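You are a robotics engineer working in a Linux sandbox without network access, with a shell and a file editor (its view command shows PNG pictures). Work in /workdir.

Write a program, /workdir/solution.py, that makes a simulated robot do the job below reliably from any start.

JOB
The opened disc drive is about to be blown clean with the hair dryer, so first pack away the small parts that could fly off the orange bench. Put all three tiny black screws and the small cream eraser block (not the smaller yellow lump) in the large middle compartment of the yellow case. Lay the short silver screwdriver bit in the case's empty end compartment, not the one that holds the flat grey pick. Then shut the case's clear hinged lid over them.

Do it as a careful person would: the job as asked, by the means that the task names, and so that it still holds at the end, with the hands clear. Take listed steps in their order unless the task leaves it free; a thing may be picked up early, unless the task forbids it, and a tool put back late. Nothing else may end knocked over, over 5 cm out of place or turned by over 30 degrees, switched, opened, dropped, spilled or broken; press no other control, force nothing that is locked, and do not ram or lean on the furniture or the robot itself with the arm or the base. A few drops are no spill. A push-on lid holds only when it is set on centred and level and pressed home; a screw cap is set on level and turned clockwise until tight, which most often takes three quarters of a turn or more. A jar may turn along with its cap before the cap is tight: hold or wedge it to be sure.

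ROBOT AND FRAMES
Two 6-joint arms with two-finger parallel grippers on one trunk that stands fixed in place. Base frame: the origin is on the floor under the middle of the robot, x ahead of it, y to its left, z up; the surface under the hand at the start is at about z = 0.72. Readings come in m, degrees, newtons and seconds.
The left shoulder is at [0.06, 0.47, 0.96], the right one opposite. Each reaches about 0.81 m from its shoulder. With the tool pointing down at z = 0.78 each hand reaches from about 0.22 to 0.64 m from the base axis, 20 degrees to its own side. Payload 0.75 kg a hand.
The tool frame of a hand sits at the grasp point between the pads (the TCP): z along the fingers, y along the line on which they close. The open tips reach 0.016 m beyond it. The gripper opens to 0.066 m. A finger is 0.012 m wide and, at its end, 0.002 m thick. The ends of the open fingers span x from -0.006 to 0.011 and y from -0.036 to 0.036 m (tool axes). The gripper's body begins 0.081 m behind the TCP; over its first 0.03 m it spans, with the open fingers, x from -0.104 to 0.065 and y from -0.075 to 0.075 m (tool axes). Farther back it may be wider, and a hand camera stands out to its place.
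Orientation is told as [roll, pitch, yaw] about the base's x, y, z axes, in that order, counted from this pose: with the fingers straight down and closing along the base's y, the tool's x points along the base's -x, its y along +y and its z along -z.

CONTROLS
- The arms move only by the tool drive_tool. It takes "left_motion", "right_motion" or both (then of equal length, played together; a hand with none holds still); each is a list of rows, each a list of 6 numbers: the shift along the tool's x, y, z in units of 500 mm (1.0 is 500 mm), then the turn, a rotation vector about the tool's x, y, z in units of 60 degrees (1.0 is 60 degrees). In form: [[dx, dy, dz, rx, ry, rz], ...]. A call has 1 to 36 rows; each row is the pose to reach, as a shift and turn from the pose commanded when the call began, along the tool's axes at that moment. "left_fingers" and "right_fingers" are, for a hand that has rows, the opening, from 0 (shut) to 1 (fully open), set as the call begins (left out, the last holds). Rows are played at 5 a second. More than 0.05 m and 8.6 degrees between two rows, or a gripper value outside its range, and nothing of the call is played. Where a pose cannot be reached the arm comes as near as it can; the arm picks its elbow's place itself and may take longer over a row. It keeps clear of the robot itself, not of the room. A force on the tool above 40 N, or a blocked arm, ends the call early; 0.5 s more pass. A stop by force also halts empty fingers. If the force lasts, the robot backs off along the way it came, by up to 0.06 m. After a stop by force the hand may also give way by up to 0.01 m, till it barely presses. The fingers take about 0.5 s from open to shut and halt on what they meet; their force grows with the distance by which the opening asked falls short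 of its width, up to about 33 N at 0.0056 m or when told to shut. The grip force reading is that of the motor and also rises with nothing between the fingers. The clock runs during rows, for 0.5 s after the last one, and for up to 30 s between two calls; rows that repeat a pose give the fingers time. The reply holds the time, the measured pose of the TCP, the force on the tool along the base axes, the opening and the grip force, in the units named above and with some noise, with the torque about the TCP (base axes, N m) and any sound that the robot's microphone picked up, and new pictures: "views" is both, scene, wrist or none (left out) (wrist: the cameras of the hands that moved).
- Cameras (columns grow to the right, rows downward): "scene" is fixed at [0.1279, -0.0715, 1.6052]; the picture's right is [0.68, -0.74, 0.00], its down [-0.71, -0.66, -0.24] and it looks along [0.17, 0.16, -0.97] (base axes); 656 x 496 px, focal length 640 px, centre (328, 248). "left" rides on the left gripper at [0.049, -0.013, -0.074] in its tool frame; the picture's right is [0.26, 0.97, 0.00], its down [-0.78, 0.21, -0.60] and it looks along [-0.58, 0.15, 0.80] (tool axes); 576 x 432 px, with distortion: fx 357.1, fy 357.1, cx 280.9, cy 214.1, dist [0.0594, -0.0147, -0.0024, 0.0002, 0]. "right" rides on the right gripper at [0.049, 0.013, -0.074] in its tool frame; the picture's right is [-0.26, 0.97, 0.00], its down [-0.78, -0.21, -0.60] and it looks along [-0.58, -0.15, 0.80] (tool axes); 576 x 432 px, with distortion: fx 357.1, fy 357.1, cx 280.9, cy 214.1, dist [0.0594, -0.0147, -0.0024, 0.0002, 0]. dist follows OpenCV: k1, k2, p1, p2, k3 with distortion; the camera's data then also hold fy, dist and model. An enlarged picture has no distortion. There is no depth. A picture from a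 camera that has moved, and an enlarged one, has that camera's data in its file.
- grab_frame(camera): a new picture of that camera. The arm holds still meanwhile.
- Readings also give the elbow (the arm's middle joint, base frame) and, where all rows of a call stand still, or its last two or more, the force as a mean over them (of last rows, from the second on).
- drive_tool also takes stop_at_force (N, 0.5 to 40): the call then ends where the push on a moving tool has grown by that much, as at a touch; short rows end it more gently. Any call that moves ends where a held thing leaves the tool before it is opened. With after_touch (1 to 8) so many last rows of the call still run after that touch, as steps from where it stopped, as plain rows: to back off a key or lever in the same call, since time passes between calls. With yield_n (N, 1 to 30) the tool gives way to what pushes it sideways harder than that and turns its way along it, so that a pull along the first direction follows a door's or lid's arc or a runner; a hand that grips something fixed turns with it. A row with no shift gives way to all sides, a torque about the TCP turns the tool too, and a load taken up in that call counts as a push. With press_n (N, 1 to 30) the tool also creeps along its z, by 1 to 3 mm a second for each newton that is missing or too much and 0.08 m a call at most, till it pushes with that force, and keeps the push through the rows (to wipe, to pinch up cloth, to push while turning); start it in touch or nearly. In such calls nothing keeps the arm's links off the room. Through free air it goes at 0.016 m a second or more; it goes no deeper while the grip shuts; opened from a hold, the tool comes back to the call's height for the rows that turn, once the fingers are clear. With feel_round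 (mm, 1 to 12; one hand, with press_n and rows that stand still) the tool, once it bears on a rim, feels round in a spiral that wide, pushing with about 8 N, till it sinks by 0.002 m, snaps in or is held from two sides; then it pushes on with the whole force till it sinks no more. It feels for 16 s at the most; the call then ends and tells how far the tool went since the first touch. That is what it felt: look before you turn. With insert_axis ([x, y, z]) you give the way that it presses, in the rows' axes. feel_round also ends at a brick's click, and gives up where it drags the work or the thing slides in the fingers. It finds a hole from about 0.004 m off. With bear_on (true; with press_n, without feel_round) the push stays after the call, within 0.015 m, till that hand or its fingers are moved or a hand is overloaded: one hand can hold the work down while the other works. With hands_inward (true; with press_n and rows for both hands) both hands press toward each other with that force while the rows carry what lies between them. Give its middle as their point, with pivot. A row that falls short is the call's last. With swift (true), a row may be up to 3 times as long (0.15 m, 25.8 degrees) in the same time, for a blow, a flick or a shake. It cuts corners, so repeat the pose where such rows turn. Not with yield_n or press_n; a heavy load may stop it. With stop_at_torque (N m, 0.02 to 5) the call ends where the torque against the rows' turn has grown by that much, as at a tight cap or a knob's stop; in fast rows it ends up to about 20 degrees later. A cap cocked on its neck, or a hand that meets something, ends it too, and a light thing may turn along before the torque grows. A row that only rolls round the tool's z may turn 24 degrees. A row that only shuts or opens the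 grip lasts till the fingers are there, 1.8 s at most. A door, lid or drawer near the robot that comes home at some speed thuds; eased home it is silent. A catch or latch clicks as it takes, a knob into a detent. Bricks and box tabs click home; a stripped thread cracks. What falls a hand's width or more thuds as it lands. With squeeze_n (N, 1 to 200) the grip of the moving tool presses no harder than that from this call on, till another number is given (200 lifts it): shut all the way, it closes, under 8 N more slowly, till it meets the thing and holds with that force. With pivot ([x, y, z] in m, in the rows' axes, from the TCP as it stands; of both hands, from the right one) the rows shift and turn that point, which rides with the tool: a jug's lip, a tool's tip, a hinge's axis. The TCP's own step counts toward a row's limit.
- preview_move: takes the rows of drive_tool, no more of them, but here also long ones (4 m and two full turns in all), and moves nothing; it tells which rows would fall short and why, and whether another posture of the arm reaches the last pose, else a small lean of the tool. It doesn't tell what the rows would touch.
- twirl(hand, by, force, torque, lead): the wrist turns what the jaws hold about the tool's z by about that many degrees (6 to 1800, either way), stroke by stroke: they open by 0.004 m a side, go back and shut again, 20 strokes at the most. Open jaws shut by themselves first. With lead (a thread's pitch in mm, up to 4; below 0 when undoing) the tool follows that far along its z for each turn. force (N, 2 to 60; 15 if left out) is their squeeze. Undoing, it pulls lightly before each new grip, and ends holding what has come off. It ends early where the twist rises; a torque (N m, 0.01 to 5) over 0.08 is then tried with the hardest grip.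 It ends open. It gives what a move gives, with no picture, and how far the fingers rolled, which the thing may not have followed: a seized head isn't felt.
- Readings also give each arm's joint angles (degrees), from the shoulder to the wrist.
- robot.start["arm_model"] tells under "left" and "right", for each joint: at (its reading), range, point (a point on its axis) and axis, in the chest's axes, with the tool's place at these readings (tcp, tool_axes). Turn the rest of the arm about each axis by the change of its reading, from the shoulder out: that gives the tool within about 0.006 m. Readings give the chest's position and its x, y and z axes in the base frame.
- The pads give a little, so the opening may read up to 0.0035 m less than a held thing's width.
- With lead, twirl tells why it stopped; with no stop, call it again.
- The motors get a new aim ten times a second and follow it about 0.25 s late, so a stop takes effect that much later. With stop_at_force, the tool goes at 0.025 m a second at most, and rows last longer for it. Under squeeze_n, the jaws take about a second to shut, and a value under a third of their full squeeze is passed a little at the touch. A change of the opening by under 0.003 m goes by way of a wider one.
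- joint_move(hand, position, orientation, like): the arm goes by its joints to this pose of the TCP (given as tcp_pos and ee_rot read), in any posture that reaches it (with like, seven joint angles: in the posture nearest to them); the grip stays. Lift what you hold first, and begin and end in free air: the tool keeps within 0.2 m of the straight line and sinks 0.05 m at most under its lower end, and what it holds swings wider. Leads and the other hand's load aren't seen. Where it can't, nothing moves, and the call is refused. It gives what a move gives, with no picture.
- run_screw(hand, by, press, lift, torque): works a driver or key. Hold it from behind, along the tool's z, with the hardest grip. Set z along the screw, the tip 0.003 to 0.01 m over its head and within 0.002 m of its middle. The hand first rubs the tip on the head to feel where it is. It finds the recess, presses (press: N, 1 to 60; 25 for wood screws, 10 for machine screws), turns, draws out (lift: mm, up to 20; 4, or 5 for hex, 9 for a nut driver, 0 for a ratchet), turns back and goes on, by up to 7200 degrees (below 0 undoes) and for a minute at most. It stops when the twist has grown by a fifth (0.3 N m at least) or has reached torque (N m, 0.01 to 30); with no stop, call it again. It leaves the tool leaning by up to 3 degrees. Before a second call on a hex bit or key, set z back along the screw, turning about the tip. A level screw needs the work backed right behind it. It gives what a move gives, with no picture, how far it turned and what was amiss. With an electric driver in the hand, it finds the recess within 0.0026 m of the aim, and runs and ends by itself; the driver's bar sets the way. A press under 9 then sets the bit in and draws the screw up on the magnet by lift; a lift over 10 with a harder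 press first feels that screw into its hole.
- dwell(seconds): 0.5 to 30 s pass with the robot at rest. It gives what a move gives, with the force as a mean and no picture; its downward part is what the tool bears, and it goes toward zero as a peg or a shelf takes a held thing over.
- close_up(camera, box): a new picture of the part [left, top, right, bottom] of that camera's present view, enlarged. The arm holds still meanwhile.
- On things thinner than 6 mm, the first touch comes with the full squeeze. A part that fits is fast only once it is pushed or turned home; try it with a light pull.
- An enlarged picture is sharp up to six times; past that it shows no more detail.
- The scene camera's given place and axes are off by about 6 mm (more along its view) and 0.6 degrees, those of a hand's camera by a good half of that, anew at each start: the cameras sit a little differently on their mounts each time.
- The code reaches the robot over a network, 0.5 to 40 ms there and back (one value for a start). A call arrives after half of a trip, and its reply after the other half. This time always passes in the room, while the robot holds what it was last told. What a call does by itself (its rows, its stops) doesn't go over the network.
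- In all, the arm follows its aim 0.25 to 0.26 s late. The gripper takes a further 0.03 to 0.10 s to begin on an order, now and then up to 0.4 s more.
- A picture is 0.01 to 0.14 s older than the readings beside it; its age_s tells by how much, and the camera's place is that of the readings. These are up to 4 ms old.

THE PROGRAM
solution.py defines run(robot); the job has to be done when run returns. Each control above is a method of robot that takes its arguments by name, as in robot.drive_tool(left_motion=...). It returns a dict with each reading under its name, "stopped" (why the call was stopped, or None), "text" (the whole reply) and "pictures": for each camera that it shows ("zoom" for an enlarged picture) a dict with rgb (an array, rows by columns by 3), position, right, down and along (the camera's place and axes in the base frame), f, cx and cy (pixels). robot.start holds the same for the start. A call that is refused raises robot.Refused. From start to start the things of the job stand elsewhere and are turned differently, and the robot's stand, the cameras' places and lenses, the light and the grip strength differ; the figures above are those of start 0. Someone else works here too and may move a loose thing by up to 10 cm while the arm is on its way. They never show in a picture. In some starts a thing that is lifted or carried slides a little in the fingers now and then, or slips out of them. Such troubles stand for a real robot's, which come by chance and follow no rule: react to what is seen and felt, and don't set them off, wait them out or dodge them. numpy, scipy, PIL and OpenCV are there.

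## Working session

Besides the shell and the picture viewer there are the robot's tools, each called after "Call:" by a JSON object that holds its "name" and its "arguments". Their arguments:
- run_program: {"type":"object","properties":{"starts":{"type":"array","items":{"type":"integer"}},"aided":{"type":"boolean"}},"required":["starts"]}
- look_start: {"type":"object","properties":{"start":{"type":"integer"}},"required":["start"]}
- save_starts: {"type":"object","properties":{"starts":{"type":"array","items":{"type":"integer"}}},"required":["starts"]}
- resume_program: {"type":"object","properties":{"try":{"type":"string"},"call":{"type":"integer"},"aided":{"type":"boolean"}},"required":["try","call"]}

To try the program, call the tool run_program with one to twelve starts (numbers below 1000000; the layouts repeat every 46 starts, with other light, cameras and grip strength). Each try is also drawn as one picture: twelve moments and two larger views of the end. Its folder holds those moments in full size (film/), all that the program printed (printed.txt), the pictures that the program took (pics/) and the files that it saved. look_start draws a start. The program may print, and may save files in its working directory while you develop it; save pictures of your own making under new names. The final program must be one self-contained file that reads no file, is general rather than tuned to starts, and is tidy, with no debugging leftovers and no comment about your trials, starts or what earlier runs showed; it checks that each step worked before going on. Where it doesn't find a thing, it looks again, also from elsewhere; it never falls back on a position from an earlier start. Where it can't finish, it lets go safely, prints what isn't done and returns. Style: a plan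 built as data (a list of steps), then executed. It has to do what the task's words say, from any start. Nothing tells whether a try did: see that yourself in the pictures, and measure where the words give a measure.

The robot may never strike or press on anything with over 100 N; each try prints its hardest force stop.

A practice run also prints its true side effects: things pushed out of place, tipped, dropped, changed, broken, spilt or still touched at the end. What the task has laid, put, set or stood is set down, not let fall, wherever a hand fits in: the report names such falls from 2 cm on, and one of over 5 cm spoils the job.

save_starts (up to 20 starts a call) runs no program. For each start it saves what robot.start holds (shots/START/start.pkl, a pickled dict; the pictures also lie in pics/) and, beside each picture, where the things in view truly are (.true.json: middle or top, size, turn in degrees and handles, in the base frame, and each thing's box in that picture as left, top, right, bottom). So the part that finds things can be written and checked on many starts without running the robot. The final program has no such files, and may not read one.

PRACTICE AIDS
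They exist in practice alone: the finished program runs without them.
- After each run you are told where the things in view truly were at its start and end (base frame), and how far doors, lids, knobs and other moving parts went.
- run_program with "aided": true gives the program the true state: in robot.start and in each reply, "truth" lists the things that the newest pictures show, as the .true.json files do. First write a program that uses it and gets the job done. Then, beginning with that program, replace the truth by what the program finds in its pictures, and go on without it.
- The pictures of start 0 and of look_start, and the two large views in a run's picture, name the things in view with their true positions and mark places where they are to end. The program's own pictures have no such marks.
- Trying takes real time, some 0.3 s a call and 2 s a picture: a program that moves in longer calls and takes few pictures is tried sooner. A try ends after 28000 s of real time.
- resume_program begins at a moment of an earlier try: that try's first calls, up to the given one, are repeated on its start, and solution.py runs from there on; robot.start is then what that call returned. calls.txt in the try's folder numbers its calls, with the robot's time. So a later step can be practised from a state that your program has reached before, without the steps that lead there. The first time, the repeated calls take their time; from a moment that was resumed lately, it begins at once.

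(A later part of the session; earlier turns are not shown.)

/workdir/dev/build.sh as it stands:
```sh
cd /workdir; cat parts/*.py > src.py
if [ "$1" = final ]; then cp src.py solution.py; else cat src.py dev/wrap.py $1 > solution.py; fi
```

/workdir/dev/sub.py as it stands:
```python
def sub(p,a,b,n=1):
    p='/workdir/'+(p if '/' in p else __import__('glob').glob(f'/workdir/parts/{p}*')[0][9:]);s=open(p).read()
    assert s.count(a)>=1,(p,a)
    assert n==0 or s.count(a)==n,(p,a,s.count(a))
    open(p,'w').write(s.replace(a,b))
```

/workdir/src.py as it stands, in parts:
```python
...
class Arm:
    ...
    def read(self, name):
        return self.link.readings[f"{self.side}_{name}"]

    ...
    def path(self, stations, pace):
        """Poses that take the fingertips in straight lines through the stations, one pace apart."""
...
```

```bash
cd /workdir && cat parts/10_base.py parts/20_case.py
```

```text
"""Pack the screws, the eraser and the bit into the yellow case and shut its lid.

The scene camera maps the bench. Each arm calibrates its joints and its camera
on the rim of the case, and every grasp and release is then aimed with the hand
camera. The steps of the job are listed in PLAN at the end of the file.
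"""
import itertools
from collections import Counter
from contextlib import suppress
from dataclasses import dataclass, replace
from typing import Callable

import cv2
import numpy as np
from scipy import ndimage
from scipy.optimize import least_squares
from scipy.spatial.transform import Rotation

MM = 0.001
DEG = np.pi / 180
BENCH_Z = 0.72
UP = np.array([0.0, 0.0, 1.0])


class Trouble(Exception):
    """A step did not work."""


# ---------------------------------------------------------------- geometry

def pose(position=(0, 0, 0), rotation=np.eye(3)):
    position = np.asarray(position, float)
    frames = np.zeros(np.broadcast_shapes(position.shape[:-1], rotation.shape[:-2]) + (4, 4))
    frames[..., :3, :3], frames[..., :3, 3], frames[..., 3, 3] = rotation, position, 1
    return frames


def turn(axis, angle):
    """Rotation matrices about the x (0), y (1) or z (2) axis."""
    a, b = (axis + 1) % 3, (axis + 2) % 3
    matrix = np.zeros(np.shape(angle) + (3, 3))
    matrix[..., axis, axis] = 1
    matrix[..., a, a] = matrix[..., b, b] = np.cos(angle)
    matrix[..., b, a], matrix[..., a, b] = np.sin(angle), -np.sin(angle)
    return matrix


def nudge(six):
    """The pose made of a shift and a rotation vector."""
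    return pose(six[:3], cv2.Rodrigues(np.asarray(six[3:], float))[0])


def invert(frame):
    return np.linalg.inv(frame)


def carry(frame, points):
    """Points given in a frame, in the frame's parent."""
    return np.asarray(points) @ frame[:3, :3].T + frame[:3, 3]


def shifted(frame, shift):
    return pose(frame[..., :3, 3] + shift, frame[..., :3, :3])


def on_bench(xy, yaw=0.0):
    return pose([xy[0], xy[1], BENCH_Z], turn(2, yaw))


def yaw_of(frame):
    return np.arctan2(frame[1, 0], frame[0, 0])


def norm(vectors):
    return np.linalg.norm(vectors, axis=-1)


def unit(vectors):
    return vectors / norm(vectors)[..., None]


def wrap(angle, period=2 * np.pi):
    return (angle + period / 2) % period - period / 2


def square_round(centre, half):
    return centre + np.array(list(itertools.product((-half, half), (-half, half), (0,))))


def plane_grid(half_x, half_y, step, z):
    """Points of a level plane; columns run along x and rows along y."""
    x, y = np.meshgrid(*(np.arange(-round(h / step), round(h / step) + 1) * step for h in (half_x, half_y)))
    return np.stack([x, y, np.full_like(x, z)], axis=-1)


# ---------------------------------------------------------------- the hand's shape (tool frame)

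FULL_GAP = 66 * MM
# Any smaller opening is taken as an order to shut.
LEAST_GAP = 1.35 * MM
TIP = np.array([3, 0, 16]) * MM
# Sections of a finger in mm: z, least x, greatest x, inner and outer face beyond half the gap.
FINGER_SECTIONS = np.array([[16, -2.5, 8.5, 0, 1.5], [-20, -16, 18, 3, 19], [-35, -22, 24, 5, 25],
                            [-48, -27, 32, 6, 28], [-78, -18, 24, 7, 28]]) * MM
# Corners of the rail, the hand camera, the camera bracket and the wrist.
HAND_BLOCKS = np.array([[[-20, -75, -105], [24, 75, -79]], [[24, -26, -97], [65, 26, -73]],
                        [[-112, -25, -140], [-35, 25, -98]], [[-36, -36, -220], [36, 36, -105]]]) * MM


def finger_section(z):
    return [np.interp(-z, -FINGER_SECTIONS[:, 0], column) for column in FINGER_SECTIONS.T[1:]]


def finger_points(gap, side):
    heights = TIP[2] - np.array([0, 3, 6, 9, 12, 15, 18, 23, 29, 36, 43, 51, 58, 64, 72, 80, 88]) * MM
    low, high, inner, outer = finger_section(heights)
    lines = [*itertools.product((low, high), (inner, outer)), ((low + high) / 2, outer)]
    return np.vstack([np.c_[x, side * (gap / 2 + y), heights] for x, y in lines])


def block_points(corners, spacing):
    """Points along the edges of a box."""
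    axes = [np.linspace(a, b, 2 + int((b - a) / spacing)) for a, b in zip(*corners)]
    points = np.array(list(itertools.product(*axes)))
    return points[((points == corners[0]) | (points == corners[1])).sum(axis=1) >= 2]


def block_distance(points, corners):
    beyond = np.maximum(corners[0] - points, points - corners[1])
    return norm(np.maximum(beyond, 0)) + np.minimum(beyond.max(axis=-1), 0)


BODY_POINTS = np.vstack([block_points(block, 16 * MM) for block in HAND_BLOCKS])


def hand_points(gap):
    return np.vstack([finger_points(gap, 1), finger_points(gap, -1), BODY_POINTS])


def hand_distance(points, gap):
    """How far points lie from the hand; the fingers and the space between them count as one solid."""
    low, high, _, outer = finger_section(points[..., 2])
    corners = [(low, -gap / 2 - outer, FINGER_SECTIONS[-1, 0]), (high, gap / 2 + outer, TIP[2])]
    fingers = [np.stack(np.broadcast_arrays(*corner), axis=-1) for corner in corners]
    return np.min([block_distance(points, block) for block in (fingers, *HAND_BLOCKS)], axis=0)


def tip_of(frames):
    return frames[..., :3, :3] @ TIP + frames[..., :3, 3]


def pose_for_tip(tip, rotation):
    return pose(tip - rotation @ TIP, rotation)


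# ---------------------------------------------------------------- pictures

def camera_of(picture):
    axes = np.array([picture["right"], picture["down"], picture["along"]]).T
    return pose(picture["position"], Rotation.from_matrix(axes).as_matrix())


class View:
    """A picture without distortion and the place of its camera."""

    def __init__(self, picture, camera):
        self.rgb = np.asarray(picture["rgb"], np.float32)
        self.focal, self.centre = picture["f"], np.array([picture["cx"], picture["cy"]])
        self.camera = camera
        self.clear = np.ones(self.rgb.shape[:2], np.uint8)

    def project(self, points):
        local = carry(invert(self.camera), points)
        return local[..., :2] / np.maximum(local[..., 2:], MM) * self.focal + self.centre

    def rays(self, pixels):
        """Directions of pixels in the camera's own frame."""
        flat = (np.asarray(pixels, float) - self.centre) / self.focal
        return np.concatenate([flat, np.ones_like(flat[..., :1])], axis=-1)

    def ground(self, pixels, z):
        return hit_level(self.camera, self.rays(pixels), z)

    def pixel_size(self, point):
        return carry(invert(self.camera), point)[2] / self.focal

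    def sample(self, points):
        """Colours at a grid of points, and which of the points are in clear view."""
        pixels = np.clip(self.project(points), -99, 9999).astype(np.float32)
        return (cv2.remap(self.rgb, pixels, None, cv2.INTER_LINEAR, borderMode=cv2.BORDER_REPLICATE),
                cv2.remap(self.clear, pixels, None, cv2.INTER_NEAREST) > 0)

    def hide_fingers(self, tool, gap):
        for side in (1, -1):
            sections = finger_points(gap, side).reshape(5, -1, 3)
            for k in range(sections.shape[1] - 1):
                pixels = self.project(carry(tool, sections[:, k:k + 2].reshape(-1, 3)))
                cv2.fillConvexPoly(self.clear, cv2.convexHull(pixels.astype(np.int32)), 0)


def hit_level(camera, rays, z):
    """Where rays of a camera meet the level plane at height z."""
    directions = rays @ camera[:3, :3].T
    return camera[:3, 3] + directions * (z - camera[2, 3]) / np.minimum(directions[..., 2:], -1e-3)


def zoom_box(view, points, least=0):
    """The part of a whole view that holds the points, in the view's own proportions."""
    size = np.array(view.rgb.shape[1::-1])
    pixels = np.clip(view.project(points), 0, size)
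    low, high = pixels.min(axis=0), pixels.max(axis=0)
    span = size * np.clip(((high - low) / size).max(), max(least, 1 / 6), 1)
    corner = np.clip((low + high - span) / 2, 0, size - span)
    return [int(v) for v in np.r_[corner, corner + span]]


def channels(rgb, blur):
    return cv2.split(cv2.GaussianBlur(rgb, (0, 0), blur))


def is_yellow(red, green, blue):
    return (green - blue > 0.52 * (red - blue)) & (red - blue > 0.5 * red) & (red > 60) & (green < 1.1 * red)


# ---------------------------------------------------------------- the case
# Its frame lies on the bench under its middle: x runs from the empty end to the
# end with the pick, and y from the hinge to the front.

RIM = 18 * MM
FLOOR = 3 * MM
DIVIDERS = np.array([-35.5, 23.5]) * MM
HINGE = np.array([0, -41, 17]) * MM
LID_BLOCK = np.array([[-57, 0, -2], [57, 80, 3]]) * MM
LID_EDGES = np.array([[x, y, 1] for x in (-56, 56) for y in range(10, 76, 2)]
                     + [[x, 77, 1] for x in range(-56, 57, 2)]) * MM
CASE_CORNERS = np.array(list(itertools.product((-67, 67), (-43, 39), (0, 18)))) * MM
# Edges of the rim in mm: the axis across the edge, its place on that axis, the
# side on which the bright rim lies, and its extent.
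RIM_EDGES = [(0, -66.7, 1, -34, 35), (0, -57.1, -1, -32, 30), (0, 57.1, 1, -32, 30), (0, 66.7, -1, -34, 35),
             (1, 39.0, -1, -62, 62), (1, 32.9, 1, -54, 54), (1, -34.9, -1, -54, 54),
             (1, -38.5, 1, -63, -52), (1, -38.5, 1, 50, 62)]


def rim_pieces():
    """Short pieces of the rim's edges: middles, directions toward the bright side, half extents."""
    pieces = []
    for axis, place, side, start, end in RIM_EDGES:
        across, along = np.eye(3)[axis], np.eye(3)[1 - axis]
        cuts = np.linspace(start, end, round((end - start) / 10) + 1)
        pieces += [((across * place + along * (a + b) / 2) * MM + UP * RIM, across * side, along * (b - a) / 2 * MM)
                   for a, b in zip(cuts, cuts[1:])]
    return [np.array(column) for column in zip(*pieces)]


RIM_MIDDLES, RIM_NORMALS, RIM_SPANS = rim_pieces()


def brightness(rgb):
    return np.log(rgb[..., 1] + 12)


def search_rim(view, case, reach, turns, scales):
    """Coarse search round a guess: rays of the rim's pieces where its pattern matches best."""
    half = reach + 90 * MM
    rgb, clear = view.sample(carry(case, plane_grid(half, half, MM, RIM)))
    level = cv2.GaussianBlur(brightness(rgb), (0, 0), 1.2)
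    usable = ndimage.binary_erosion(clear, iterations=3)
    slope_y, slope_x = (slope * usable for slope in np.gradient(level))
    middle, span = round(half / MM), round(reach / MM)
    best_score, best = -np.inf, None
    for angle in turns:
        rotation = turn(2, angle)
        slopes = [np.tanh(8 * (slope_x * rotation[0, k] + slope_y * rotation[1, k])) for k in (0, 1)]
        for scale in scales:
            middles = (RIM_MIDDLES * [scale, scale, 1]) @ rotation.T
            score = np.zeros((2 * span + 1, 2 * span + 1))
            for (column, row), normal in zip(np.rint(middles[:, :2] / MM).astype(int) + middle, RIM_NORMALS):
                axis = int(normal[1] != 0)
                score += normal[axis] * slopes[axis][row - span:row + span + 1, column - span:column + span + 1]
            if score.max() > best_score:
                row, column = np.unravel_index(score.argmax(), score.shape)
                best_score, best = score.max(), middles + np.array([column - span, row - span, 0]) * MM
    return np.arange(len(best)), view.rays(view.project(carry(case, best)))


def trace_rim(view, case, gate):
    """Fine search: the rim's pieces that show within the gate of their expected places, and their rays."""
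    offsets = np.arange(-gate - 1.5 * MM, gate + 1.5 * MM, 0.1 * MM)
    points = (RIM_MIDDLES[:, None, None] + RIM_SPANS[:, None, None] * np.linspace(-1, 1, 9)[:, None, None]
              + RIM_NORMALS[:, None, None] * offsets[:, None])
    rgb, clear = view.sample(carry(case, points.reshape(-1, len(offsets), 3)))
    slopes = ndimage.gaussian_filter1d(brightness(rgb), 3, axis=1, order=1).reshape(points.shape[:3]) * 10
    slopes = np.median(slopes, axis=1)
    peaks = (slopes == ndimage.maximum_filter1d(slopes, 7, axis=1)) & (np.abs(offsets) <= gate)
    scores = np.minimum(slopes, 0.3) * peaks * np.exp(-0.7 * (offsets / gate) ** 2)
    pieces = np.flatnonzero((scores.max(axis=1) > 0.06) & clear.reshape(len(points), -1).all(axis=1))
    found = RIM_MIDDLES + RIM_NORMALS * offsets[scores.argmax(axis=1), None]
    return pieces, view.rays(view.project(carry(case, found[pieces])))


def rim_misses(camera, case, pieces, rays):
    """By how many mm the rays pass their pieces of the rim."""
    hits = hit_level(invert(case) @ camera, rays, RIM)
    return ((hits - RIM_MIDDLES[pieces]) * RIM_NORMALS[pieces]).sum(axis=1) / MM


def robust_fit(misses, start, spread, scale):
    """Parameters that make the misses small and stay within about their spread of zero."""
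    def residuals(x):
        raw = misses(x * spread) / scale
        return np.r_[raw / (1 + raw ** 2 / 2) ** 0.4, x]
    return least_squares(residuals, start / spread, method="lm", max_nfev=30 * len(start)).x * spread


def fit_case(view, guess, spread, reach, turns, scales=(1.0,)):
    return refine_case(view, guess, spread, search_rim(view, guess, reach, turns, scales))


def refine_case(view, guess, spread, seen):
    """The case's pose near a guess, and the pieces of the rim that bear it out."""
    change = np.zeros(6)
    for scale, gate in ((1.0, 2.5 * MM), (0.6, 1.5 * MM), (0.35, MM), (0.3, MM)):
        change = robust_fit(lambda x: rim_misses(view.camera, guess @ nudge(x), *seen), change, spread, scale)
        seen = trace_rim(view, guess @ nudge(change), gate)
    case = guess @ nudge(change)
    return case, seen[0][np.abs(rim_misses(view.camera, case, *seen)) < 0.6]


def spot_case(view):
    """Rough pose of the case from its colour and size; it may be half a turn off."""
    grid = plane_grid(0.3, 0.45, 2 * MM, BENCH_Z + RIM) + [0.45, 0, 0]
    rgb, clear = view.sample(grid)
    mask = (is_yellow(*channels(rgb, 0.6)) & clear).astype(np.uint8)
    mask = cv2.morphologyEx(mask, cv2.MORPH_CLOSE, np.ones((5, 5), np.uint8))
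    found = []
    for outline in cv2.findContours(mask, cv2.RETR_EXTERNAL, cv2.CHAIN_APPROX_NONE)[0]:
        centre, length, width, yaw = bounding_rectangle(grid[outline[:, 0, 1], outline[:, 0, 0]])
        misfit = abs(length - 134 * MM) + abs(width - 82 * MM)
        if misfit < 35 * MM:
            found.append((misfit, on_bench(centre, yaw)))
    return min(found, key=lambda entry: entry[0])[1] if found else None


def inside_match(view, case):
    """How plainly the row of ribs and the dividers show where they belong; this tells the case's ends apart."""
    def strip(x, y, z, half_y):
        return view.sample(carry(case, plane_grid(3 * MM, half_y, 0.25 * MM, z) + [x, y, 0]))[0]

    red, green, _ = strip(-12.5 * MM, 18 * MM, 6 * MM, 9 * MM).mean(axis=1).T
    stripes = 100 * np.median(np.abs(ndimage.gaussian_filter1d(green / (red + 1), 2, order=1)))
    profiles = [np.median(brightness(strip(x, 0, 15 * MM, 28 * MM)), axis=0) for x in DIVIDERS]
    return stripes + sum(ndimage.white_tophat(profile, 13)[8:-8].max() for profile in profiles)


def bounding_rectangle(points):
    """Middle, length, width and direction of the smallest rectangle round points seen from above."""
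    centre, sides, angle = cv2.minAreaRect((points[:, :2] / MM).astype(np.float32))
    return np.array(centre) * MM, max(sides) * MM, min(sides) * MM, (angle + 90 * (sides[0] < sides[1])) * DEG


def lid_frame(case, angle):
    return case @ pose(HINGE, turn(0, angle))


def lid_corners(case, *angles):
    return np.vstack([carry(lid_frame(case, angle), block_points(LID_BLOCK, 1)) for angle in angles])


def measure_lid(view, case):
    """The angle at which the pale edges of the clear lid show best."""
    cells = MM / view.pixel_size(case[:3, 3])
    _, green, blue = channels(view.rgb, 0.4 * cells)
    pale = np.maximum(blue - green / 2, 0)
    lines = ndimage.maximum_filter(ndimage.white_tophat(pale, round(5 * cells)), round(2 * cells))
    angles = np.arange(181) * DEG
    pixels = np.array([view.project(carry(lid_frame(case, angle), LID_EDGES)) for angle in angles])
    strength = ndimage.map_coordinates(lines, [pixels[..., 1], pixels[..., 0]], order=1)
    return angles[np.tanh(strength / 15).mean(axis=1).argmax()]
```

```bash
cd /workdir && python - <<'E'
import sys;sys.path.insert(0,'dev')
from sub import sub
sub('30','(11, -18, 0))','(13, -18, 0))')
E
bash dev/build.sh && python -c "
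import ast;ast.parse(open('solution.py').read())" && awk 'length>120' src.py | head; wc src.py
```

```text
 1485  8855 71631 src.py
```

Call:
{"name": "run_program", "arguments": {"starts": [138,139,140,141,142,143,144,145,146,147,148,149]}}

```text
start 138: the program ran to its end; ended at 345 s after 231 calls; force stops 0; side effects: none; picture: runs/046_start138/film.png
truly, at the start (base frame, m): screw case middle well top [0.375, -0.072, 0.723], turned -90.0 degrees; eraser middle [0.305, 0.094, 0.723], turned 153.0 degrees; driver bit middle [0.236, 0.058, 0.723], turned 25.0 degrees; screw case near well top [0.333, -0.072, 0.723], turned -90.0 degrees; clear case lid middle [0.38, -0.126, 0.774], turned to 110.0 degrees (shut 0.0, open 180.0); hair dryer cord middle [0.493, -0.253, 0.726]; prying pick middle [0.424, -0.055, 0.724], turned -90.0 degrees; screw case middle [0.38, -0.07, 0.729], turned -90.0 degrees; test lead middle [0.507, 0.325, 0.73]; mains tester middle [0.623, -0.211, 0.727], turned 5.0 degrees; flat screwdriver middle [0.665, -0.221, 0.729], turned 12.0 degrees; network plug middle [0.503, 0.356, 0.724], turned -137.0 degrees; zero knob middle [0.604, 0.308, 0.755], turned to -0.0 degrees (shut -90.0, open 90.0); near memory clip middle [0.617, -0.038, 0.748], turned to 0.0 degrees (shut 0.0, open 4.0); laser sled middle [0.685, 0.086, 0.76], slid to 0.0 (shut 0.0, open 0.016); range dial middle [0.587, 0.352, 0.756], turned to -0.0 degrees (shut 0.0, open 330.0)
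truly, at the end (base frame, m): screw case middle well top [0.374, -0.071, 0.723], turned -90.0 degrees; eraser middle [0.368, -0.09, 0.726], turned 0.0 degrees; driver bit middle [0.334, -0.071, 0.726], turned 87.0 degrees; screw case near well top [0.333, -0.071, 0.723], turned -90.0 degrees; clear case lid middle [0.379, -0.07, 0.739], turned to -0.0 degrees (shut 0.0, open 180.0); network plug middle [0.503, 0.356, 0.724], turned -137.0 degrees; test lead middle [0.507, 0.325, 0.73]; hair dryer cord middle [0.493, -0.253, 0.726]; red meter plug middle [0.551, 0.316, 0.758], turned -102.0 degrees; black meter plug middle [0.568, 0.396, 0.758], turned -102.0 degrees; white network cable middle [0.547, 0.482, 0.736]; white usb lead middle [0.551, 0.479, 0.734]; range dial middle [0.587, 0.352, 0.756], turned to -0.0 degrees (shut 0.0, open 330.0); usb plug middle [0.561, 0.492, 0.731], turned 88.0 degrees; charger cable middle [0.551, 0.529, 0.726]; rosin lump middle [0.592, -0.443, 0.744], turned -90.0 degrees
truly, parts that move: clear case lid turns from 0 (shut) to 180 (open) degrees: 110 at the start, -0 to 110.1 on the way, -0 at the end; zero knob turns from -90 (shut) to 90 (open) degrees: -0 at the start, -0 to -0 on the way, -0 at the end; near memory clip turns from 0 (shut) to 4 (open) degrees: 0 at the start, 0 to 0 on the way, 0 at the end; laser sled slides from 0 (shut) to 16 (open) mm: 0 at the start, 0 to 0 on the way, 0 at the end; range dial turns from 0 (shut) to 330 (open) degrees: -0 at the start, -0 to -0 on the way, -0 at the end; black laptop lid turns from 0 (shut) to 125 (open) degrees: -0 at the start, -0 to -0 on the way, -0 at the end; silver laptop lid turns from 0 (shut) to 130 (open) degrees: -0 at the start, -0 to -0 on the way,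 -0 at the end
The screws, the eraser and the bit are packed and the lid is shut.

start 139: the program ran to its end; ended at 1844 s after 902 calls; force stops 0; side effects: screw is still touched; screw was dropped, not set down; picture: runs/046_start139/film.png
truly, at the start (base frame, m): screw case middle well top [0.475, -0.072, 0.723], turned -90.0 degrees; laptop screw middle [0.474, -0.009, 0.723], turned 175.0 degrees; eraser middle [0.549, 0.126, 0.723], turned -89.0 degrees; driver bit middle [0.369, -0.043, 0.723], turned -61.0 degrees; screw case near well top [0.433, -0.072, 0.723], turned -90.0 degrees; clear case lid middle [0.48, -0.126, 0.774], turned to 110.0 degrees (shut 0.0, open 180.0); screw case middle [0.48, -0.07, 0.729], turned -90.0 degrees; prying pick middle [0.524, -0.055, 0.724], turned -90.0 degrees; test lead middle [0.607, 0.325, 0.73]; red meter plug middle [0.651, 0.316, 0.758], turned -102.0 degrees; network plug middle [0.603, 0.356, 0.724], turned -137.0 degrees; near memory clip middle [0.717, -0.038, 0.748], turned to 0.0 degrees (shut 0.0, open 4.0); zero knob middle [0.704, 0.308, 0.755], turned to -0.0 degrees (shut -90.0, open 90.0); hair dryer cord middle [0.593, -0.253, 0.726]; range dial middle [0.687, 0.352, 0.756], turned to -0.0 degrees (shut 0.0, open 330.0); memory module middle [0.751, -0.03, 0.746], turned -85.0 degrees
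truly, at the end (base frame, m): screw case middle well top [0.475, -0.072, 0.723], turned -90.0 degrees; laptop screw middle [0.488, -0.086, 0.725], turned 50.0 degrees; eraser middle [0.549, 0.126, 0.723], turned -89.0 degrees; driver bit middle [0.369, -0.043, 0.723], turned -61.0 degrees; screw case near well top [0.433, -0.072, 0.723], turned -90.0 degrees; clear case lid middle [0.48, -0.126, 0.774], turned to 110.1 degrees (shut 0.0, open 180.0); floor fan vanes middle [0.284, -0.664, 0.99], turned to 0.0 degrees (shut 0.0, open 180.0); network plug middle [0.603, 0.356, 0.724], turned -137.0 degrees; test lead middle [0.607, 0.325, 0.73]; hair dryer cord middle [0.593, -0.253, 0.726]; phone plug middle [0.62, 0.518, 0.726], turned 98.0 degrees; red meter plug middle [0.651, 0.316, 0.758], turned -102.0 degrees
truly, parts that move: clear case lid turns from 0 (shut) to 180 (open) degrees: 110 at the start, 110 to 110.1 on the way, 110.1 at the end; near memory clip turns from 0 (shut) to 4 (open) degrees: 0 at the start, 0 to 0 on the way, 0 at the end; zero knob turns from -90 (shut) to 90 (open) degrees: -0 at the start, -0 to -0 on the way, -0 at the end; range dial turns from 0 (shut) to 330 (open) degrees: -0 at the start, -0 to -0 on the way, -0 at the end; black laptop lid turns from 0 (shut) to 125 (open) degrees: -0 at the start, -0 to -0 on the way, -0 at the end; laser sled slides from 0 (shut) to 16 (open) mm: 0 at the start, 0 to 0 on the way, 0 at the end; far memory clip turns from 0 (shut) to 4 (open) degrees: 0 at the start, 0 to 0 on the way, 0 at the end; drive spindle turns from 0 (shut) to 360 (open) degrees: -0 at the start, -0 to -0 on the way, -0 at the end
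Could not put the third screw in the middle compartment at this attempt: the right fingers feel nothing between them.
Could not put the third screw in the middle compartment at this attempt: the screw is not in its compartment.
Could not put the third screw in the middle compartment at this attempt: the screw is not in its compartment.
Could not put the third screw in the middle compartment at this attempt: the screw is not in its compartment.
Could not put the third screw in the middle compartment at this attempt: the screw is not in its compartment.
Could not put the third screw in the middle compartment at this attempt: the screw is not in its compartment.
Could not put the third screw in the middle compartment at this attempt: the screw is not in its compartment.
Could not put the third screw in the middle compartment at this attempt: the screw is not in its compartment.
Could not put the third screw in the middle compartment at this attempt: the screw is not in its compartment.
Could not put the third screw in the middle compartment at this attempt: the screw is not in its compartment.
Could not put the third screw in the middle compartment at this attempt: the screw is not in its compartment.
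Could not put the third screw in the middle compartment at this attempt: the screw is not in its compartment.
Could not put the third screw in the middle compartment at this attempt: the screw is not in its compartment.
Could not put the third screw in the middle compartment at this attempt: the screw is not in its compartment.
Could not put the third screw in the middle compartment at this attempt: the screw is not in its compartment.
Not done: put the third screw in the middle compartment; put the eraser in the middle compartment; lay the bit in the empty end compartment; check that the screws are still in the case; check that the eraser is still in the case; check that the bit is still in the case; shut the lid; take the hands clear.

start 140: the program ran to its end; ended at 817 s after 425 calls; force stops 0; side effects: none; picture: runs/046_start140/film.png
truly, at the start (base frame, m): screw case middle well top [0.457, 0.003, 0.723], turned -45.0 degrees; laptop screw middle [0.577, -0.089, 0.723], turned -178.0 degrees; eraser middle [0.351, 0.151, 0.723], turned 111.0 degrees; driver bit middle [0.374, 0.019, 0.723], turned 41.0 degrees; screw case near well top [0.428, -0.027, 0.723], turned -45.0 degrees; clear case lid middle [0.499, -0.032, 0.774], turned to 110.0 degrees (shut 0.0, open 180.0); screw case middle [0.46, 0.007, 0.729], turned -45.0 degrees; red meter plug middle [0.307, 0.401, 0.758], turned -57.0 degrees; test lead middle [0.27, 0.377, 0.73]; zero knob middle [0.351, 0.433, 0.755], turned to -0.0 degrees (shut -90.0, open 90.0); prying pick middle [0.48, 0.049, 0.724], turned -45.0 degrees; laser sled middle [0.565, 0.333, 0.76], slid to 0.0 (shut 0.0, open 0.016); range dial middle [0.307, 0.452, 0.756], turned to -0.0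 degrees (shut 0.0, open 330.0); network plug middle [0.245, 0.395, 0.724], turned -92.0 degrees; near memory clip middle [0.604, 0.198, 0.748], turned to 0.0 degrees (shut 0.0, open 4.0); drive spindle middle [0.602, 0.324, 0.76], turned to -0.0 degrees (shut 0.0, open 360.0)
truly, at the end (base frame, m): screw case middle well top [0.453, -0.002, 0.723], turned -45.0 degrees; eraser middle [0.462, -0.017, 0.726], turned 45.0 degrees; driver bit middle [0.426, -0.03, 0.726], turned 135.0 degrees; screw case near well top [0.424, -0.031, 0.723], turned -45.0 degrees; clear case lid middle [0.456, 0.002, 0.739], turned to -0.0 degrees (shut 0.0, open 180.0); red meter plug middle [0.307, 0.401, 0.758], turned -57.0 degrees; range dial middle [0.307, 0.452, 0.756], turned to -0.0 degrees (shut 0.0, open 330.0); zero knob middle [0.351, 0.433, 0.755], turned to -0.0 degrees (shut -90.0, open 90.0); test lead middle [0.313, 0.475, 0.748]; test lead middle [0.27, 0.377, 0.73]; multimeter middle [0.339, 0.471, 0.737], turned -57.0 degrees; network plug middle [0.245, 0.395, 0.724], turned -92.0 degrees; phone plug middle [0.282, 0.529, 0.723], turned -40.0 degrees; white usb lead middle [0.192, 0.516, 0.734]; white network cable middle [0.187, 0.516, 0.736]; test probe middle [0.313, 0.557, 0.733], turned 39.0 degrees
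truly, parts that move: clear case lid turns from 0 (shut) to 180 (open) degrees: 110 at the start, -0 to 110.1 on the way, -0 at the end; zero knob turns from -90 (shut) to 90 (open) degrees: -0 at the start, -0 to -0 on the way, -0 at the end; laser sled slides from 0 (shut) to 16 (open) mm: 0 at the start, 0 to 0 on the way, 0 at the end; range dial turns from 0 (shut) to 330 (open) degrees: -0 at the start, -0 to -0 on the way, -0 at the end; near memory clip turns from 0 (shut) to 4 (open) degrees: 0 at the start, 0 to 0 on the way, 0 at the end; drive spindle turns from 0 (shut) to 360 (open) degrees: -0 at the start, -0 to -0 on the way, -0 at the end; black laptop lid turns from 0 (shut) to 125 (open) degrees: -0 at the start, -0 to -0 on the way, -0 at the end; far memory clip turns from 0 (shut) to 4 (open) degrees: 0 at the start, 0 to 0 on the way, 0 at the end
Could not check that the screws are still in the case at this attempt: the screw is not where it was seen.
Could not check that the screws are still in the case at this attempt: the screw is not where it was seen.
Could not check that the screws are still in the case at this attempt: the screw is not where it was seen.
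The screws, the eraser and the bit are packed and the lid is shut.

start 141: the program ran to its end; ended at 763 s after 473 calls; force stops 0; side effects: none; picture: runs/046_start141/film.png
truly, at the start (base frame, m): laptop screw middle [0.373, 0.136, 0.723], turned 147.0 degrees; screw case middle well top [0.457, 0.073, 0.723], turned -45.0 degrees; laptop screw middle [0.484, 0.014, 0.723], turned 162.0 degrees; eraser middle [0.298, 0.185, 0.723], turned -64.0 degrees; driver bit middle [0.322, 0.015, 0.723], turned -136.0 degrees; screw case near well top [0.428, 0.044, 0.723], turned -45.0 degrees; clear case lid middle [0.499, 0.038, 0.774], turned to 110.0 degrees (shut 0.0, open 180.0); screw case middle [0.46, 0.078, 0.729], turned -45.0 degrees; prying pick middle [0.48, 0.119, 0.724], turned -45.0 degrees; hair dryer cord middle [0.669, 0.028, 0.726]; near memory clip middle [0.604, 0.268, 0.748], turned to 0.0 degrees (shut 0.0, open 4.0); laser sled middle [0.565, 0.403, 0.76], slid to 0.0 (shut 0.0, open 0.016); memory module middle [0.623, 0.298, 0.746], turned -40.0 degrees; opened laptop middle [0.612, 0.302, 0.74], turned -40.0 degrees; test lead middle [0.27, 0.447, 0.73]; black laptop lid middle [0.611, 0.301, 0.723], turned to -0.0 degrees (shut 0.0, open 125.0)
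truly, at the end (base frame, m): laptop screw middle [0.482, 0.074, 0.726], turned 42.0 degrees; screw case middle well top [0.457, 0.073, 0.723], turned -45.0 degrees; laptop screw middle [0.515, 0.044, 0.722], turned -155.0 degrees; eraser middle [0.298, 0.185, 0.723], turned -64.0 degrees; driver bit middle [0.322, 0.015, 0.723], turned -136.0 degrees; screw case near well top [0.428, 0.044, 0.723], turned -45.0 degrees; clear case lid middle [0.499, 0.038, 0.774], turned to 110.1 degrees (shut 0.0, open 180.0); test lead middle [0.27, 0.447, 0.73]; test lead middle [0.313, 0.545, 0.748]; multimeter middle [0.34, 0.541, 0.737], turned -57.0 degrees; laser sled middle [0.565, 0.403, 0.76], slid to 0.0 (shut 0.0, open 0.016); microphone plug middle [0.432, 0.621, 0.729], turned -83.0 degrees; disc tray middle [0.593, 0.409, 0.756], slid to 0.0 (shut 0.0, open 0.095); drive spindle middle [0.602, 0.395, 0.76], turned to -0.0 degrees (shut 0.0, open 360.0); disc drive middle [0.603, 0.393, 0.758], turned -56.0 degrees; near memory clip middle [0.604, 0.268, 0.748], turned to 0.0 degrees (shut 0.0, open 4.0)
truly, parts that move: clear case lid turns from 0 (shut) to 180 (open) degrees: 110 at the start, 110 to 110.1 on the way, 110.1 at the end; near memory clip turns from 0 (shut) to 4 (open) degrees: 0 at the start, 0 to 0 on the way, 0 at the end; laser sled slides from 0 (shut) to 16 (open) mm: 0 at the start, 0 to 0 on the way, 0 at the end; black laptop lid turns from 0 (shut) to 125 (open) degrees: -0 at the start, -0 to -0 on the way, -0 at the end; disc tray slides from 0 (shut) to 95 (open) mm: 0 at the start, 0 to 0 on the way, 0 at the end; drive spindle turns from 0 (shut) to 360 (open) degrees: -0 at the start, -0 to -0 on the way, -0 at the end; far memory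 clip turns from 0 (shut) to 4 (open) degrees: 0 at the start, 0 to 0 on the way, 0 at the end
Could not put the first screw in the middle compartment at this attempt: the screw is not properly in the fingers.
Could not put the third screw in the middle compartment at this attempt: the right fingers feel nothing between them.
Could not put the third screw in the middle compartment at this attempt: the right fingers feel nothing between them.
Could not put the third screw in the middle compartment at this attempt: no arm can take the screw where it lies.
Could not put the third screw in the middle compartment at this attempt: the screw is not where it was seen.
Could not put the third screw in the middle compartment at this attempt: no arm can take the screw where it lies.
Could not put the third screw in the middle compartment at this attempt: no arm can take the screw where it lies.
Could not put the third screw in the middle compartment at this attempt: no arm can take the screw where it lies.
Could not put the third screw in the middle compartment at this attempt: the screw is not where it was seen.
Could not put the third screw in the middle compartment at this attempt: no arm can take the screw where it lies.
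Could not put the third screw in the middle compartment at this attempt: no arm can take the screw where it lies.
Could not put the third screw in the middle compartment at this attempt: no arm can take the screw where it lies.
Could not put the third screw in the middle compartment at this attempt: no arm can take the screw where it lies.
Could not put the third screw in the middle compartment at this attempt: no arm can take the screw where it lies.
Could not put the third screw in the middle compartment at this attempt: no arm can take the screw where it lies.
Could not put the third screw in the middle compartment at this attempt: the screw is not where it was seen.
Not done: put the third screw in the middle compartment; put the eraser in the middle compartment; lay the bit in the empty end compartment; check that the screws are still in the case; check that the eraser is still in the case; check that the bit is still in the case; shut the lid; take the hands clear.

start 142: the program ran to its end; ended at 312 s after 211 calls; force stops 0; side effects: none; picture: runs/046_start142/film.png
truly, at the start (base frame, m): laptop screw middle [0.413, 0.194, 0.723], turned 124.0 degrees; screw case middle well top [0.475, -0.072, 0.723], turned -90.0 degrees; laptop screw middle [0.441, -0.003, 0.723], turned -63.0 degrees; laptop screw middle [0.377, -0.168, 0.723], turned -155.0 degrees; eraser middle [0.486, 0.129, 0.723], turned -120.0 degrees; driver bit middle [0.383, 0.098, 0.723], turned -8.0 degrees; screw case near well top [0.433, -0.072, 0.723], turned -90.0 degrees; clear case lid middle [0.48, -0.126, 0.774], turned to 110.0 degrees (shut 0.0, open 180.0); screw case middle [0.48, -0.07, 0.729], turned -90.0 degrees; prying pick middle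 [0.524, -0.055, 0.724], turned -90.0 degrees; hair dryer cord middle [0.593, -0.253, 0.726]; test lead middle [0.607, 0.325, 0.73]; red meter plug middle [0.651, 0.316, 0.758], turned -102.0 degrees; network plug middle [0.603, 0.356, 0.724], turned -137.0 degrees; zero knob middle [0.704, 0.308, 0.755], turned to -0.0 degrees (shut -90.0, open 90.0); range dial middle [0.687, 0.352, 0.756], turned to -0.0 degrees (shut 0.0, open 330.0)
truly, at the end (base frame, m): laptop screw middle [0.491, -0.087, 0.725], turned -144.0 degrees; screw case middle well top [0.472, -0.071, 0.723], turned -90.0 degrees; laptop screw middle [0.49, -0.052, 0.726], turned -123.0 degrees; eraser middle [0.467, -0.089, 0.726], turned 176.0 degrees; driver bit middle [0.428, -0.07, 0.726], turned 84.0 degrees; screw case near well top [0.43, -0.072, 0.723], turned -90.0 degrees; clear case lid middle [0.477, -0.071, 0.739], turned to -0.0 degrees (shut 0.0, open 180.0); floor fan vanes middle [0.283, -0.664, 0.99], turned to 0.0 degrees (shut 0.0, open 180.0); network plug middle [0.603, 0.356, 0.724], turned -137.0 degrees; hair dryer cord middle [0.593, -0.253, 0.726]; test lead middle [0.607, 0.325, 0.73]; red meter plug middle [0.651, 0.316, 0.758], turned -102.0 degrees
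truly, parts that move: clear case lid turns from 0 (shut) to 180 (open) degrees: 110 at the start, -0 to 110.1 on the way, -0 at the end; zero knob turns from -90 (shut) to 90 (open) degrees: -0 at the start, -0 to -0 on the way, -0 at the end; range dial turns from 0 (shut) to 330 (open) degrees: -0 at the start, -0 to -0 on the way, -0 at the end; black laptop lid turns from 0 (shut) to 125 (open) degrees: -0 at the start, -0 to -0 on the way, -0 at the end; far memory clip turns from 0 (shut) to 4 (open) degrees: 0 at the start, 0 to 0 on the way, 0 at the end; laser sled slides from 0 (shut) to 16 (open) mm: 0 at the start, 0 to 0 on the way, 0 at the end; floor fan vanes turns from 0 (shut) to 180 (open) degrees: 0 at the start, 0 to 0 on the way, 0 at the end
The screws, the eraser and the bit are packed and the lid is shut.

start 143: the program ran to its end; ended at 342 s after 201 calls; force stops 0; side effects: none; picture: runs/046_start143/film.png
truly, at the start (base frame, m): laptop screw middle [0.453, 0.063, 0.723], turned 111.0 degrees; screw case middle well top [0.492, -0.033, 0.723], turned -45.0 degrees; laptop screw middle [0.399, 0.065, 0.723], turned 38.0 degrees; eraser middle [0.447, 0.091, 0.723], turned -136.0 degrees; driver bit middle [0.339, -0.122, 0.723], turned -91.0 degrees; screw case near well top [0.463, -0.062, 0.723], turned -45.0 degrees; clear case lid middle [0.535, -0.068, 0.774], turned to 110.0 degrees (shut 0.0, open 180.0); prying pick middle [0.515, 0.013, 0.724], turned -45.0 degrees; screw case middle [0.495, -0.028, 0.729], turned -45.0 degrees; red meter plug middle [0.343, 0.366, 0.758], turned -57.0 degrees; test lead middle [0.306, 0.341, 0.73]; near memory clip middle [0.64, 0.162, 0.748], turned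 to 0.0 degrees (shut 0.0, open 4.0); laser sled middle [0.601, 0.297, 0.76], slid to 0.0 (shut 0.0, open 0.016); zero knob middle [0.386, 0.398, 0.755], turned to -0.0 degrees (shut -90.0, open 90.0); memory module middle [0.659, 0.192, 0.746], turned -40.0 degrees; opened laptop middle [0.647, 0.196, 0.74], turned -40.0 degrees
truly, at the end (base frame, m): laptop screw middle [0.497, -0.014, 0.725], turned -41.0 degrees; screw case middle well top [0.49, -0.036, 0.723], turned -46.0 degrees; laptop screw middle [0.52, -0.033, 0.725], turned -172.0 degrees; eraser middle [0.499, -0.052, 0.726], turned -134.0 degrees; driver bit middle [0.46, -0.063, 0.726], turned -45.0 degrees; screw case near well top [0.46, -0.065, 0.723], turned -46.0 degrees; clear case lid middle [0.493, -0.032, 0.739], turned to -0.0 degrees (shut 0.0, open 180.0); range dial middle [0.343, 0.417, 0.756], turned to -0.0 degrees (shut 0.0, open 330.0); red meter plug middle [0.343, 0.366, 0.758], turned -57.0 degrees; test lead middle [0.349, 0.439, 0.748]; zero knob middle [0.386, 0.398, 0.755], turned to -0.0 degrees (shut -90.0, open 90.0); network plug middle [0.28, 0.36, 0.724], turned -92.0 degrees; test lead middle [0.306, 0.341, 0.73]; multimeter middle [0.375, 0.435, 0.737], turned -57.0 degrees; white network cable middle [0.223, 0.481, 0.736]; white usb lead middle [0.227, 0.481, 0.734]
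truly, parts that move: clear case lid turns from 0 (shut) to 180 (open) degrees: 110 at the start, -0 to 110.1 on the way, -0 at the end; near memory clip turns from 0 (shut) to 4 (open) degrees: 0 at the start, 0 to 0 on the way, 0 at the end; laser sled slides from 0 (shut) to 16 (open) mm: 0 at the start, 0 to 0 on the way, 0 at the end; zero knob turns from -90 (shut) to 90 (open) degrees: -0 at the start, -0 to -0 on the way, -0 at the end; range dial turns from 0 (shut) to 330 (open) degrees: -0 at the start, -0 to -0 on the way, -0 at the end; black laptop lid turns from 0 (shut) to 125 (open) degrees: -0 at the start, -0 to -0 on the way, -0 at the end; far memory clip turns from 0 (shut) to 4 (open) degrees: 0 at the start, 0 to 0 on the way, 0 at the end; drive spindle turns from 0 (shut) to 360 (open) degrees: -0 at the start, -0 to -0 on the way, -0 at the end
The screws, the eraser and the bit are packed and the lid is shut.

start 144: the program ran to its end; ended at 361 s after 243 calls; force stops 0; side effects: none; picture: runs/046_start144/film.png
truly, at the start (base frame, m): laptop screw middle [0.512, 0.123, 0.723], turned 157.0 degrees; screw case middle well top [0.475, -0.072, 0.723], turned -90.0 degrees; laptop screw middle [0.402, 0.103, 0.723], turned -42.0 degrees; eraser middle [0.51, 0.074, 0.723], turned -66.0 degrees; driver bit middle [0.32, 0.119, 0.723], turned 34.0 degrees; screw case near well top [0.433, -0.072, 0.723], turned -90.0 degrees; clear case lid middle [0.48, -0.126, 0.774], turned to 110.0 degrees (shut 0.0, open 180.0); hair dryer cord middle [0.593, -0.253, 0.726]; flat screwdriver middle [0.765, -0.221, 0.729], turned 11.0 degrees; mains tester middle [0.722, -0.211, 0.727], turned 5.0 degrees; screw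 case middle [0.48, -0.07, 0.729], turned -90.0 degrees; rosin lump middle [0.692, -0.443, 0.744], turned -90.0 degrees; prying pick middle [0.524, -0.055, 0.724], turned -90.0 degrees; solder coil middle [0.721, -0.467, 0.746], turned -90.0 degrees; silver laptop lid middle [0.727, -0.461, 0.738], turned to -0.0 degrees (shut 0.0, open 130.0); tweezer arm middle [0.736, -0.464, 0.745], turned to -0.0 degrees (shut 0.0, open 3.0)
truly, at the end (base frame, m): laptop screw middle [0.5, -0.095, 0.725], turned -93.0 degrees; screw case middle well top [0.477, -0.068, 0.723], turned -90.0 degrees; laptop screw middle [0.488, -0.052, 0.725], turned -94.0 degrees; eraser middle [0.472, -0.086, 0.726], turned -175.0 degrees; driver bit middle [0.438, -0.068, 0.726], turned 89.0 degrees; screw case near well top [0.435, -0.068, 0.723], turned -90.0 degrees; clear case lid middle [0.482, -0.067, 0.739], turned to -0.0 degrees (shut 0.0, open 180.0); floor fan vanes middle [0.283, -0.664, 0.99], turned to 0.0 degrees (shut 0.0, open 180.0); network plug middle [0.603, 0.356, 0.724], turned -137.0 degrees; test lead middle [0.607, 0.325, 0.73]; hair dryer cord middle [0.593, -0.253, 0.726]; red meter plug middle [0.651, 0.316, 0.758], turned -102.0 degrees; black meter plug middle [0.668, 0.396, 0.758], turned -102.0 degrees; white network cable middle [0.648, 0.482, 0.736]
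truly, parts that move: clear case lid turns from 0 (shut) to 180 (open) degrees: 110 at the start, -0 to 110.1 on the way, -0 at the end; silver laptop lid turns from 0 (shut) to 130 (open) degrees: -0 at the start, -0 to -0 on the way, -0 at the end; tweezer arm turns from 0 (shut) to 3 (open) degrees: -0 at the start, -0 to -0 on the way, -0 at the end; near memory clip turns from 0 (shut) to 4 (open) degrees: 0 at the start, 0 to 0 on the way, 0 at the end; black laptop lid turns from 0 (shut) to 125 (open) degrees: -0 at the start, -0 to -0 on the way, -0 at the end; laser sled slides from 0 (shut) to 16 (open) mm: 0 at the start, 0 to 0 on the way, 0 at the end; far memory clip turns from 0 (shut) to 4 (open) degrees: 0 at the start, 0 to 0 on the way, 0 at the end; zero knob turns from -90 (shut) to 90 (open) degrees: -0 at the start, -0 to -0 on the way, -0 at the end
Could not shut the lid at this attempt: the yellow case is not in view.
The screws, the eraser and the bit are packed and the lid is shut.

start 145: the program ran to its end; ended at 328 s after 197 calls; force stops 0; side effects: none; picture: runs/046_start145/film.png
truly, at the start (base frame, m): screw case middle well top [0.375, -0.072, 0.723], turned -90.0 degrees; laptop screw middle [0.389, -0.146, 0.723], turned 170.0 degrees; eraser middle [0.33, 0.111, 0.723], turned 138.0 degrees; driver bit middle [0.28, 0.155, 0.723], turned 159.0 degrees; screw case near well top [0.333, -0.072, 0.723], turned -90.0 degrees; clear case lid middle [0.38, -0.126, 0.774], turned to 110.0 degrees (shut 0.0, open 180.0); screw case middle [0.38, -0.07, 0.729], turned -90.0 degrees; prying pick middle [0.424, -0.055, 0.724], turned -90.0 degrees; hair dryer cord middle [0.493, -0.253, 0.726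]; test lead middle [0.507, 0.325, 0.73]; mains tester middle [0.622, -0.211, 0.727], turned 5.0 degrees; flat screwdriver middle [0.665, -0.221, 0.729], turned 11.0 degrees; near memory clip middle [0.617, -0.038, 0.748], turned to 0.0 degrees (shut 0.0, open 4.0); network plug middle [0.503, 0.356, 0.724], turned -137.0 degrees; zero knob middle [0.604, 0.308, 0.755], turned to -0.0 degrees (shut -90.0, open 90.0); laser sled middle [0.685, 0.085, 0.76], slid to 0.0 (shut 0.0, open 0.016)
truly, at the end (base frame, m): laptop screw middle [0.396, -0.09, 0.726], turned -76.0 degrees; screw case middle well top [0.374, -0.07, 0.723], turned -90.0 degrees; laptop screw middle [0.397, -0.054, 0.725], turned 99.0 degrees; laptop screw middle [0.376, -0.047, 0.726], turned 149.0 degrees; eraser middle [0.367, -0.09, 0.726], turned 1.0 degrees; driver bit middle [0.335, -0.069, 0.726], turned 90.0 degrees; screw case near well top [0.332, -0.07, 0.723], turned -90.0 degrees; clear case lid middle [0.379, -0.069, 0.739], turned to -0.0 degrees (shut 0.0, open 180.0); network plug middle [0.503, 0.356, 0.724], turned -137.0 degrees; test lead middle [0.507, 0.325, 0.73]; hair dryer cord middle [0.493, -0.253, 0.726]; red meter plug middle [0.551, 0.316, 0.758], turned -102.0 degrees; phone plug middle [0.52, 0.517, 0.726], turned 98.0 degrees; white network cable middle [0.548, 0.482, 0.736]; white usb lead middle [0.551, 0.479, 0.734]; range dial middle [0.587, 0.352, 0.756], turned to -0.0 degrees (shut 0.0, open 330.0)
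truly, parts that move: clear case lid turns from 0 (shut) to 180 (open) degrees: 110 at the start, -0 to 110.1 on the way, -0 at the end; near memory clip turns from 0 (shut) to 4 (open) degrees: 0 at the start, 0 to 0 on the way, 0 at the end; zero knob turns from -90 (shut) to 90 (open) degrees: -0 at the start, -0 to -0 on the way, -0 at the end; laser sled slides from 0 (shut) to 16 (open) mm: 0 at the start, 0 to 0 on the way, 0 at the end; range dial turns from 0 (shut) to 330 (open) degrees: -0 at the start, -0 to -0 on the way, -0 at the end; black laptop lid turns from 0 (shut) to 125 (open) degrees: -0 at the start, -0 to -0 on the way, -0 at the end; far memory clip turns from 0 (shut) to 4 (open) degrees: 0 at the start, 0 to 0 on the way, 0 at the end; silver laptop lid turns from 0 (shut) to 130 (open) degrees: -0 at the start, -0 to -0 on the way, -0 at the end
The screws, the eraser and the bit are packed and the lid is shut.

start 146: the program ran to its end; ended at 428 s after 295 calls; force stops 0; side effects: none; picture: runs/046_start146/film.png
truly, at the start (base frame, m): laptop screw middle [0.459, 0.055, 0.723], turned 11.0 degrees; screw case middle well top [0.475, -0.072, 0.723], turned -90.0 degrees; laptop screw middle [0.473, -0.151, 0.723], turned 68.0 degrees; eraser middle [0.509, 0.108, 0.723], turned -162.0 degrees; driver bit middle [0.371, -0.003, 0.723], turned -22.0 degrees; screw case near well top [0.433, -0.072, 0.723], turned -90.0 degrees; clear case lid middle [0.48, -0.126, 0.774], turned to 110.0 degrees (shut 0.0, open 180.0); hair dryer cord middle [0.593, -0.253, 0.726]; screw case middle [0.48, -0.07, 0.729], turned -90.0 degrees; test lead middle [0.607, 0.325, 0.73]; red meter plug middle [0.651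, 0.316, 0.758], turned -102.0 degrees; network plug middle [0.603, 0.356, 0.724], turned -137.0 degrees; prying pick middle [0.524, -0.055, 0.724], turned -90.0 degrees; mains tester middle [0.722, -0.211, 0.727], turned 5.0 degrees; flat screwdriver middle [0.765, -0.221, 0.729], turned 11.0 degrees; zero knob middle [0.704, 0.308, 0.755], turned to -0.0 degrees (shut -90.0, open 90.0)
truly, at the end (base frame, m): laptop screw middle [0.49, -0.052, 0.726], turned -2.0 degrees; screw case middle well top [0.476, -0.071, 0.723], turned -90.0 degrees; eraser middle [0.47, -0.094, 0.726], turned -1.0 degrees; driver bit middle [0.436, -0.071, 0.726], turned 91.0 degrees; screw case near well top [0.434, -0.071, 0.723], turned -90.0 degrees; clear case lid middle [0.481, -0.07, 0.739], turned to -0.0 degrees (shut 0.0, open 180.0); floor fan vanes middle [0.283, -0.664, 0.99], turned to 0.0 degrees (shut 0.0, open 180.0); network plug middle [0.603, 0.356, 0.724], turned -137.0 degrees; test lead middle [0.607, 0.325, 0.73]; hair dryer cord middle [0.593, -0.253, 0.726]; red meter plug middle [0.651, 0.316, 0.758], turned -102.0 degrees; phone plug middle [0.62, 0.517, 0.726], turned 98.0 degrees; black meter plug middle [0.668, 0.396, 0.758], turned -102.0 degrees; white network cable middle [0.648, 0.482, 0.736]; white usb lead middle [0.651, 0.479, 0.734]
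truly, parts that move: clear case lid turns from 0 (shut) to 180 (open) degrees: 110 at the start, -0 to 110.1 on the way, -0 at the end; zero knob turns from -90 (shut) to 90 (open) degrees: -0 at the start, -0 to -0 on the way, -0 at the end; silver laptop lid turns from 0 (shut) to 130 (open) degrees: -0 at the start, -0 to -0 on the way, -0 at the end; near memory clip turns from 0 (shut) to 4 (open) degrees: 0 at the start, 0 to 0 on the way, 0 at the end; black laptop lid turns from 0 (shut) to 125 (open) degrees: -0 at the start, -0 to -0 on the way, -0 at the end; far memory clip turns from 0 (shut) to 4 (open) degrees: 0 at the start, 0 to 0 on the way, 0 at the end; laser sled slides from 0 (shut) to 16 (open) mm: 0 at the start, 0 to 0 on the way, 0 at the end; range dial turns from 0 (shut) to 330 (open) degrees: -0 at the start, -0 to -0 on the way, -0 at the end
Could not put the second screw in the middle compartment at this attempt: the screw is not properly in the fingers.
Could not put the third screw in the middle compartment at this attempt: the right fingers feel nothing between them.
Could not put the eraser in the middle compartment at this attempt: the eraser is not where it was seen.
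The screws, the eraser and the bit are packed and the lid is shut.

start 147: the program ran to its end; ended at 342 s after 227 calls; force stops 0; side effects: none; picture: runs/046_start147/film.png
truly, at the start (base frame, m): screw case middle well top [0.457, 0.002, 0.723], turned -45.0 degrees; laptop screw middle [0.549, -0.141, 0.723], turned -106.0 degrees; eraser middle [0.401, 0.066, 0.723], turned -51.0 degrees; driver bit middle [0.238, 0.115, 0.723], turned 154.0 degrees; screw case near well top [0.428, -0.027, 0.723], turned -45.0 degrees; clear case lid middle [0.499, -0.033, 0.774], turned to 110.0 degrees (shut 0.0, open 180.0); laser sled middle [0.565, 0.333, 0.76], slid to 0.0 (shut 0.0, open 0.016); near memory clip middle [0.604, 0.198, 0.748], turned to 0.0 degrees (shut 0.0, open 4.0); drive spindle middle [0.602, 0.324, 0.76], turned to -0.0 degrees (shut 0.0, open 360.0); prying pick middle [0.48, 0.048, 0.724], turned -45.0 degrees; disc tray middle [0.593, 0.339, 0.756], slid to 0.0 (shut 0.0, open 0.095); memory module middle [0.623, 0.227, 0.746], turned -40.0 degrees; disc drive middle [0.603, 0.323, 0.758], turned -56.0 degrees; opened laptop middle [0.612, 0.231, 0.74], turned -40.0 degrees; red meter plug middle [0.307, 0.401, 0.758], turned -57.0 degrees; black laptop lid middle [0.611, 0.23, 0.723], turned to -0.0 degrees (shut 0.0, open 125.0)
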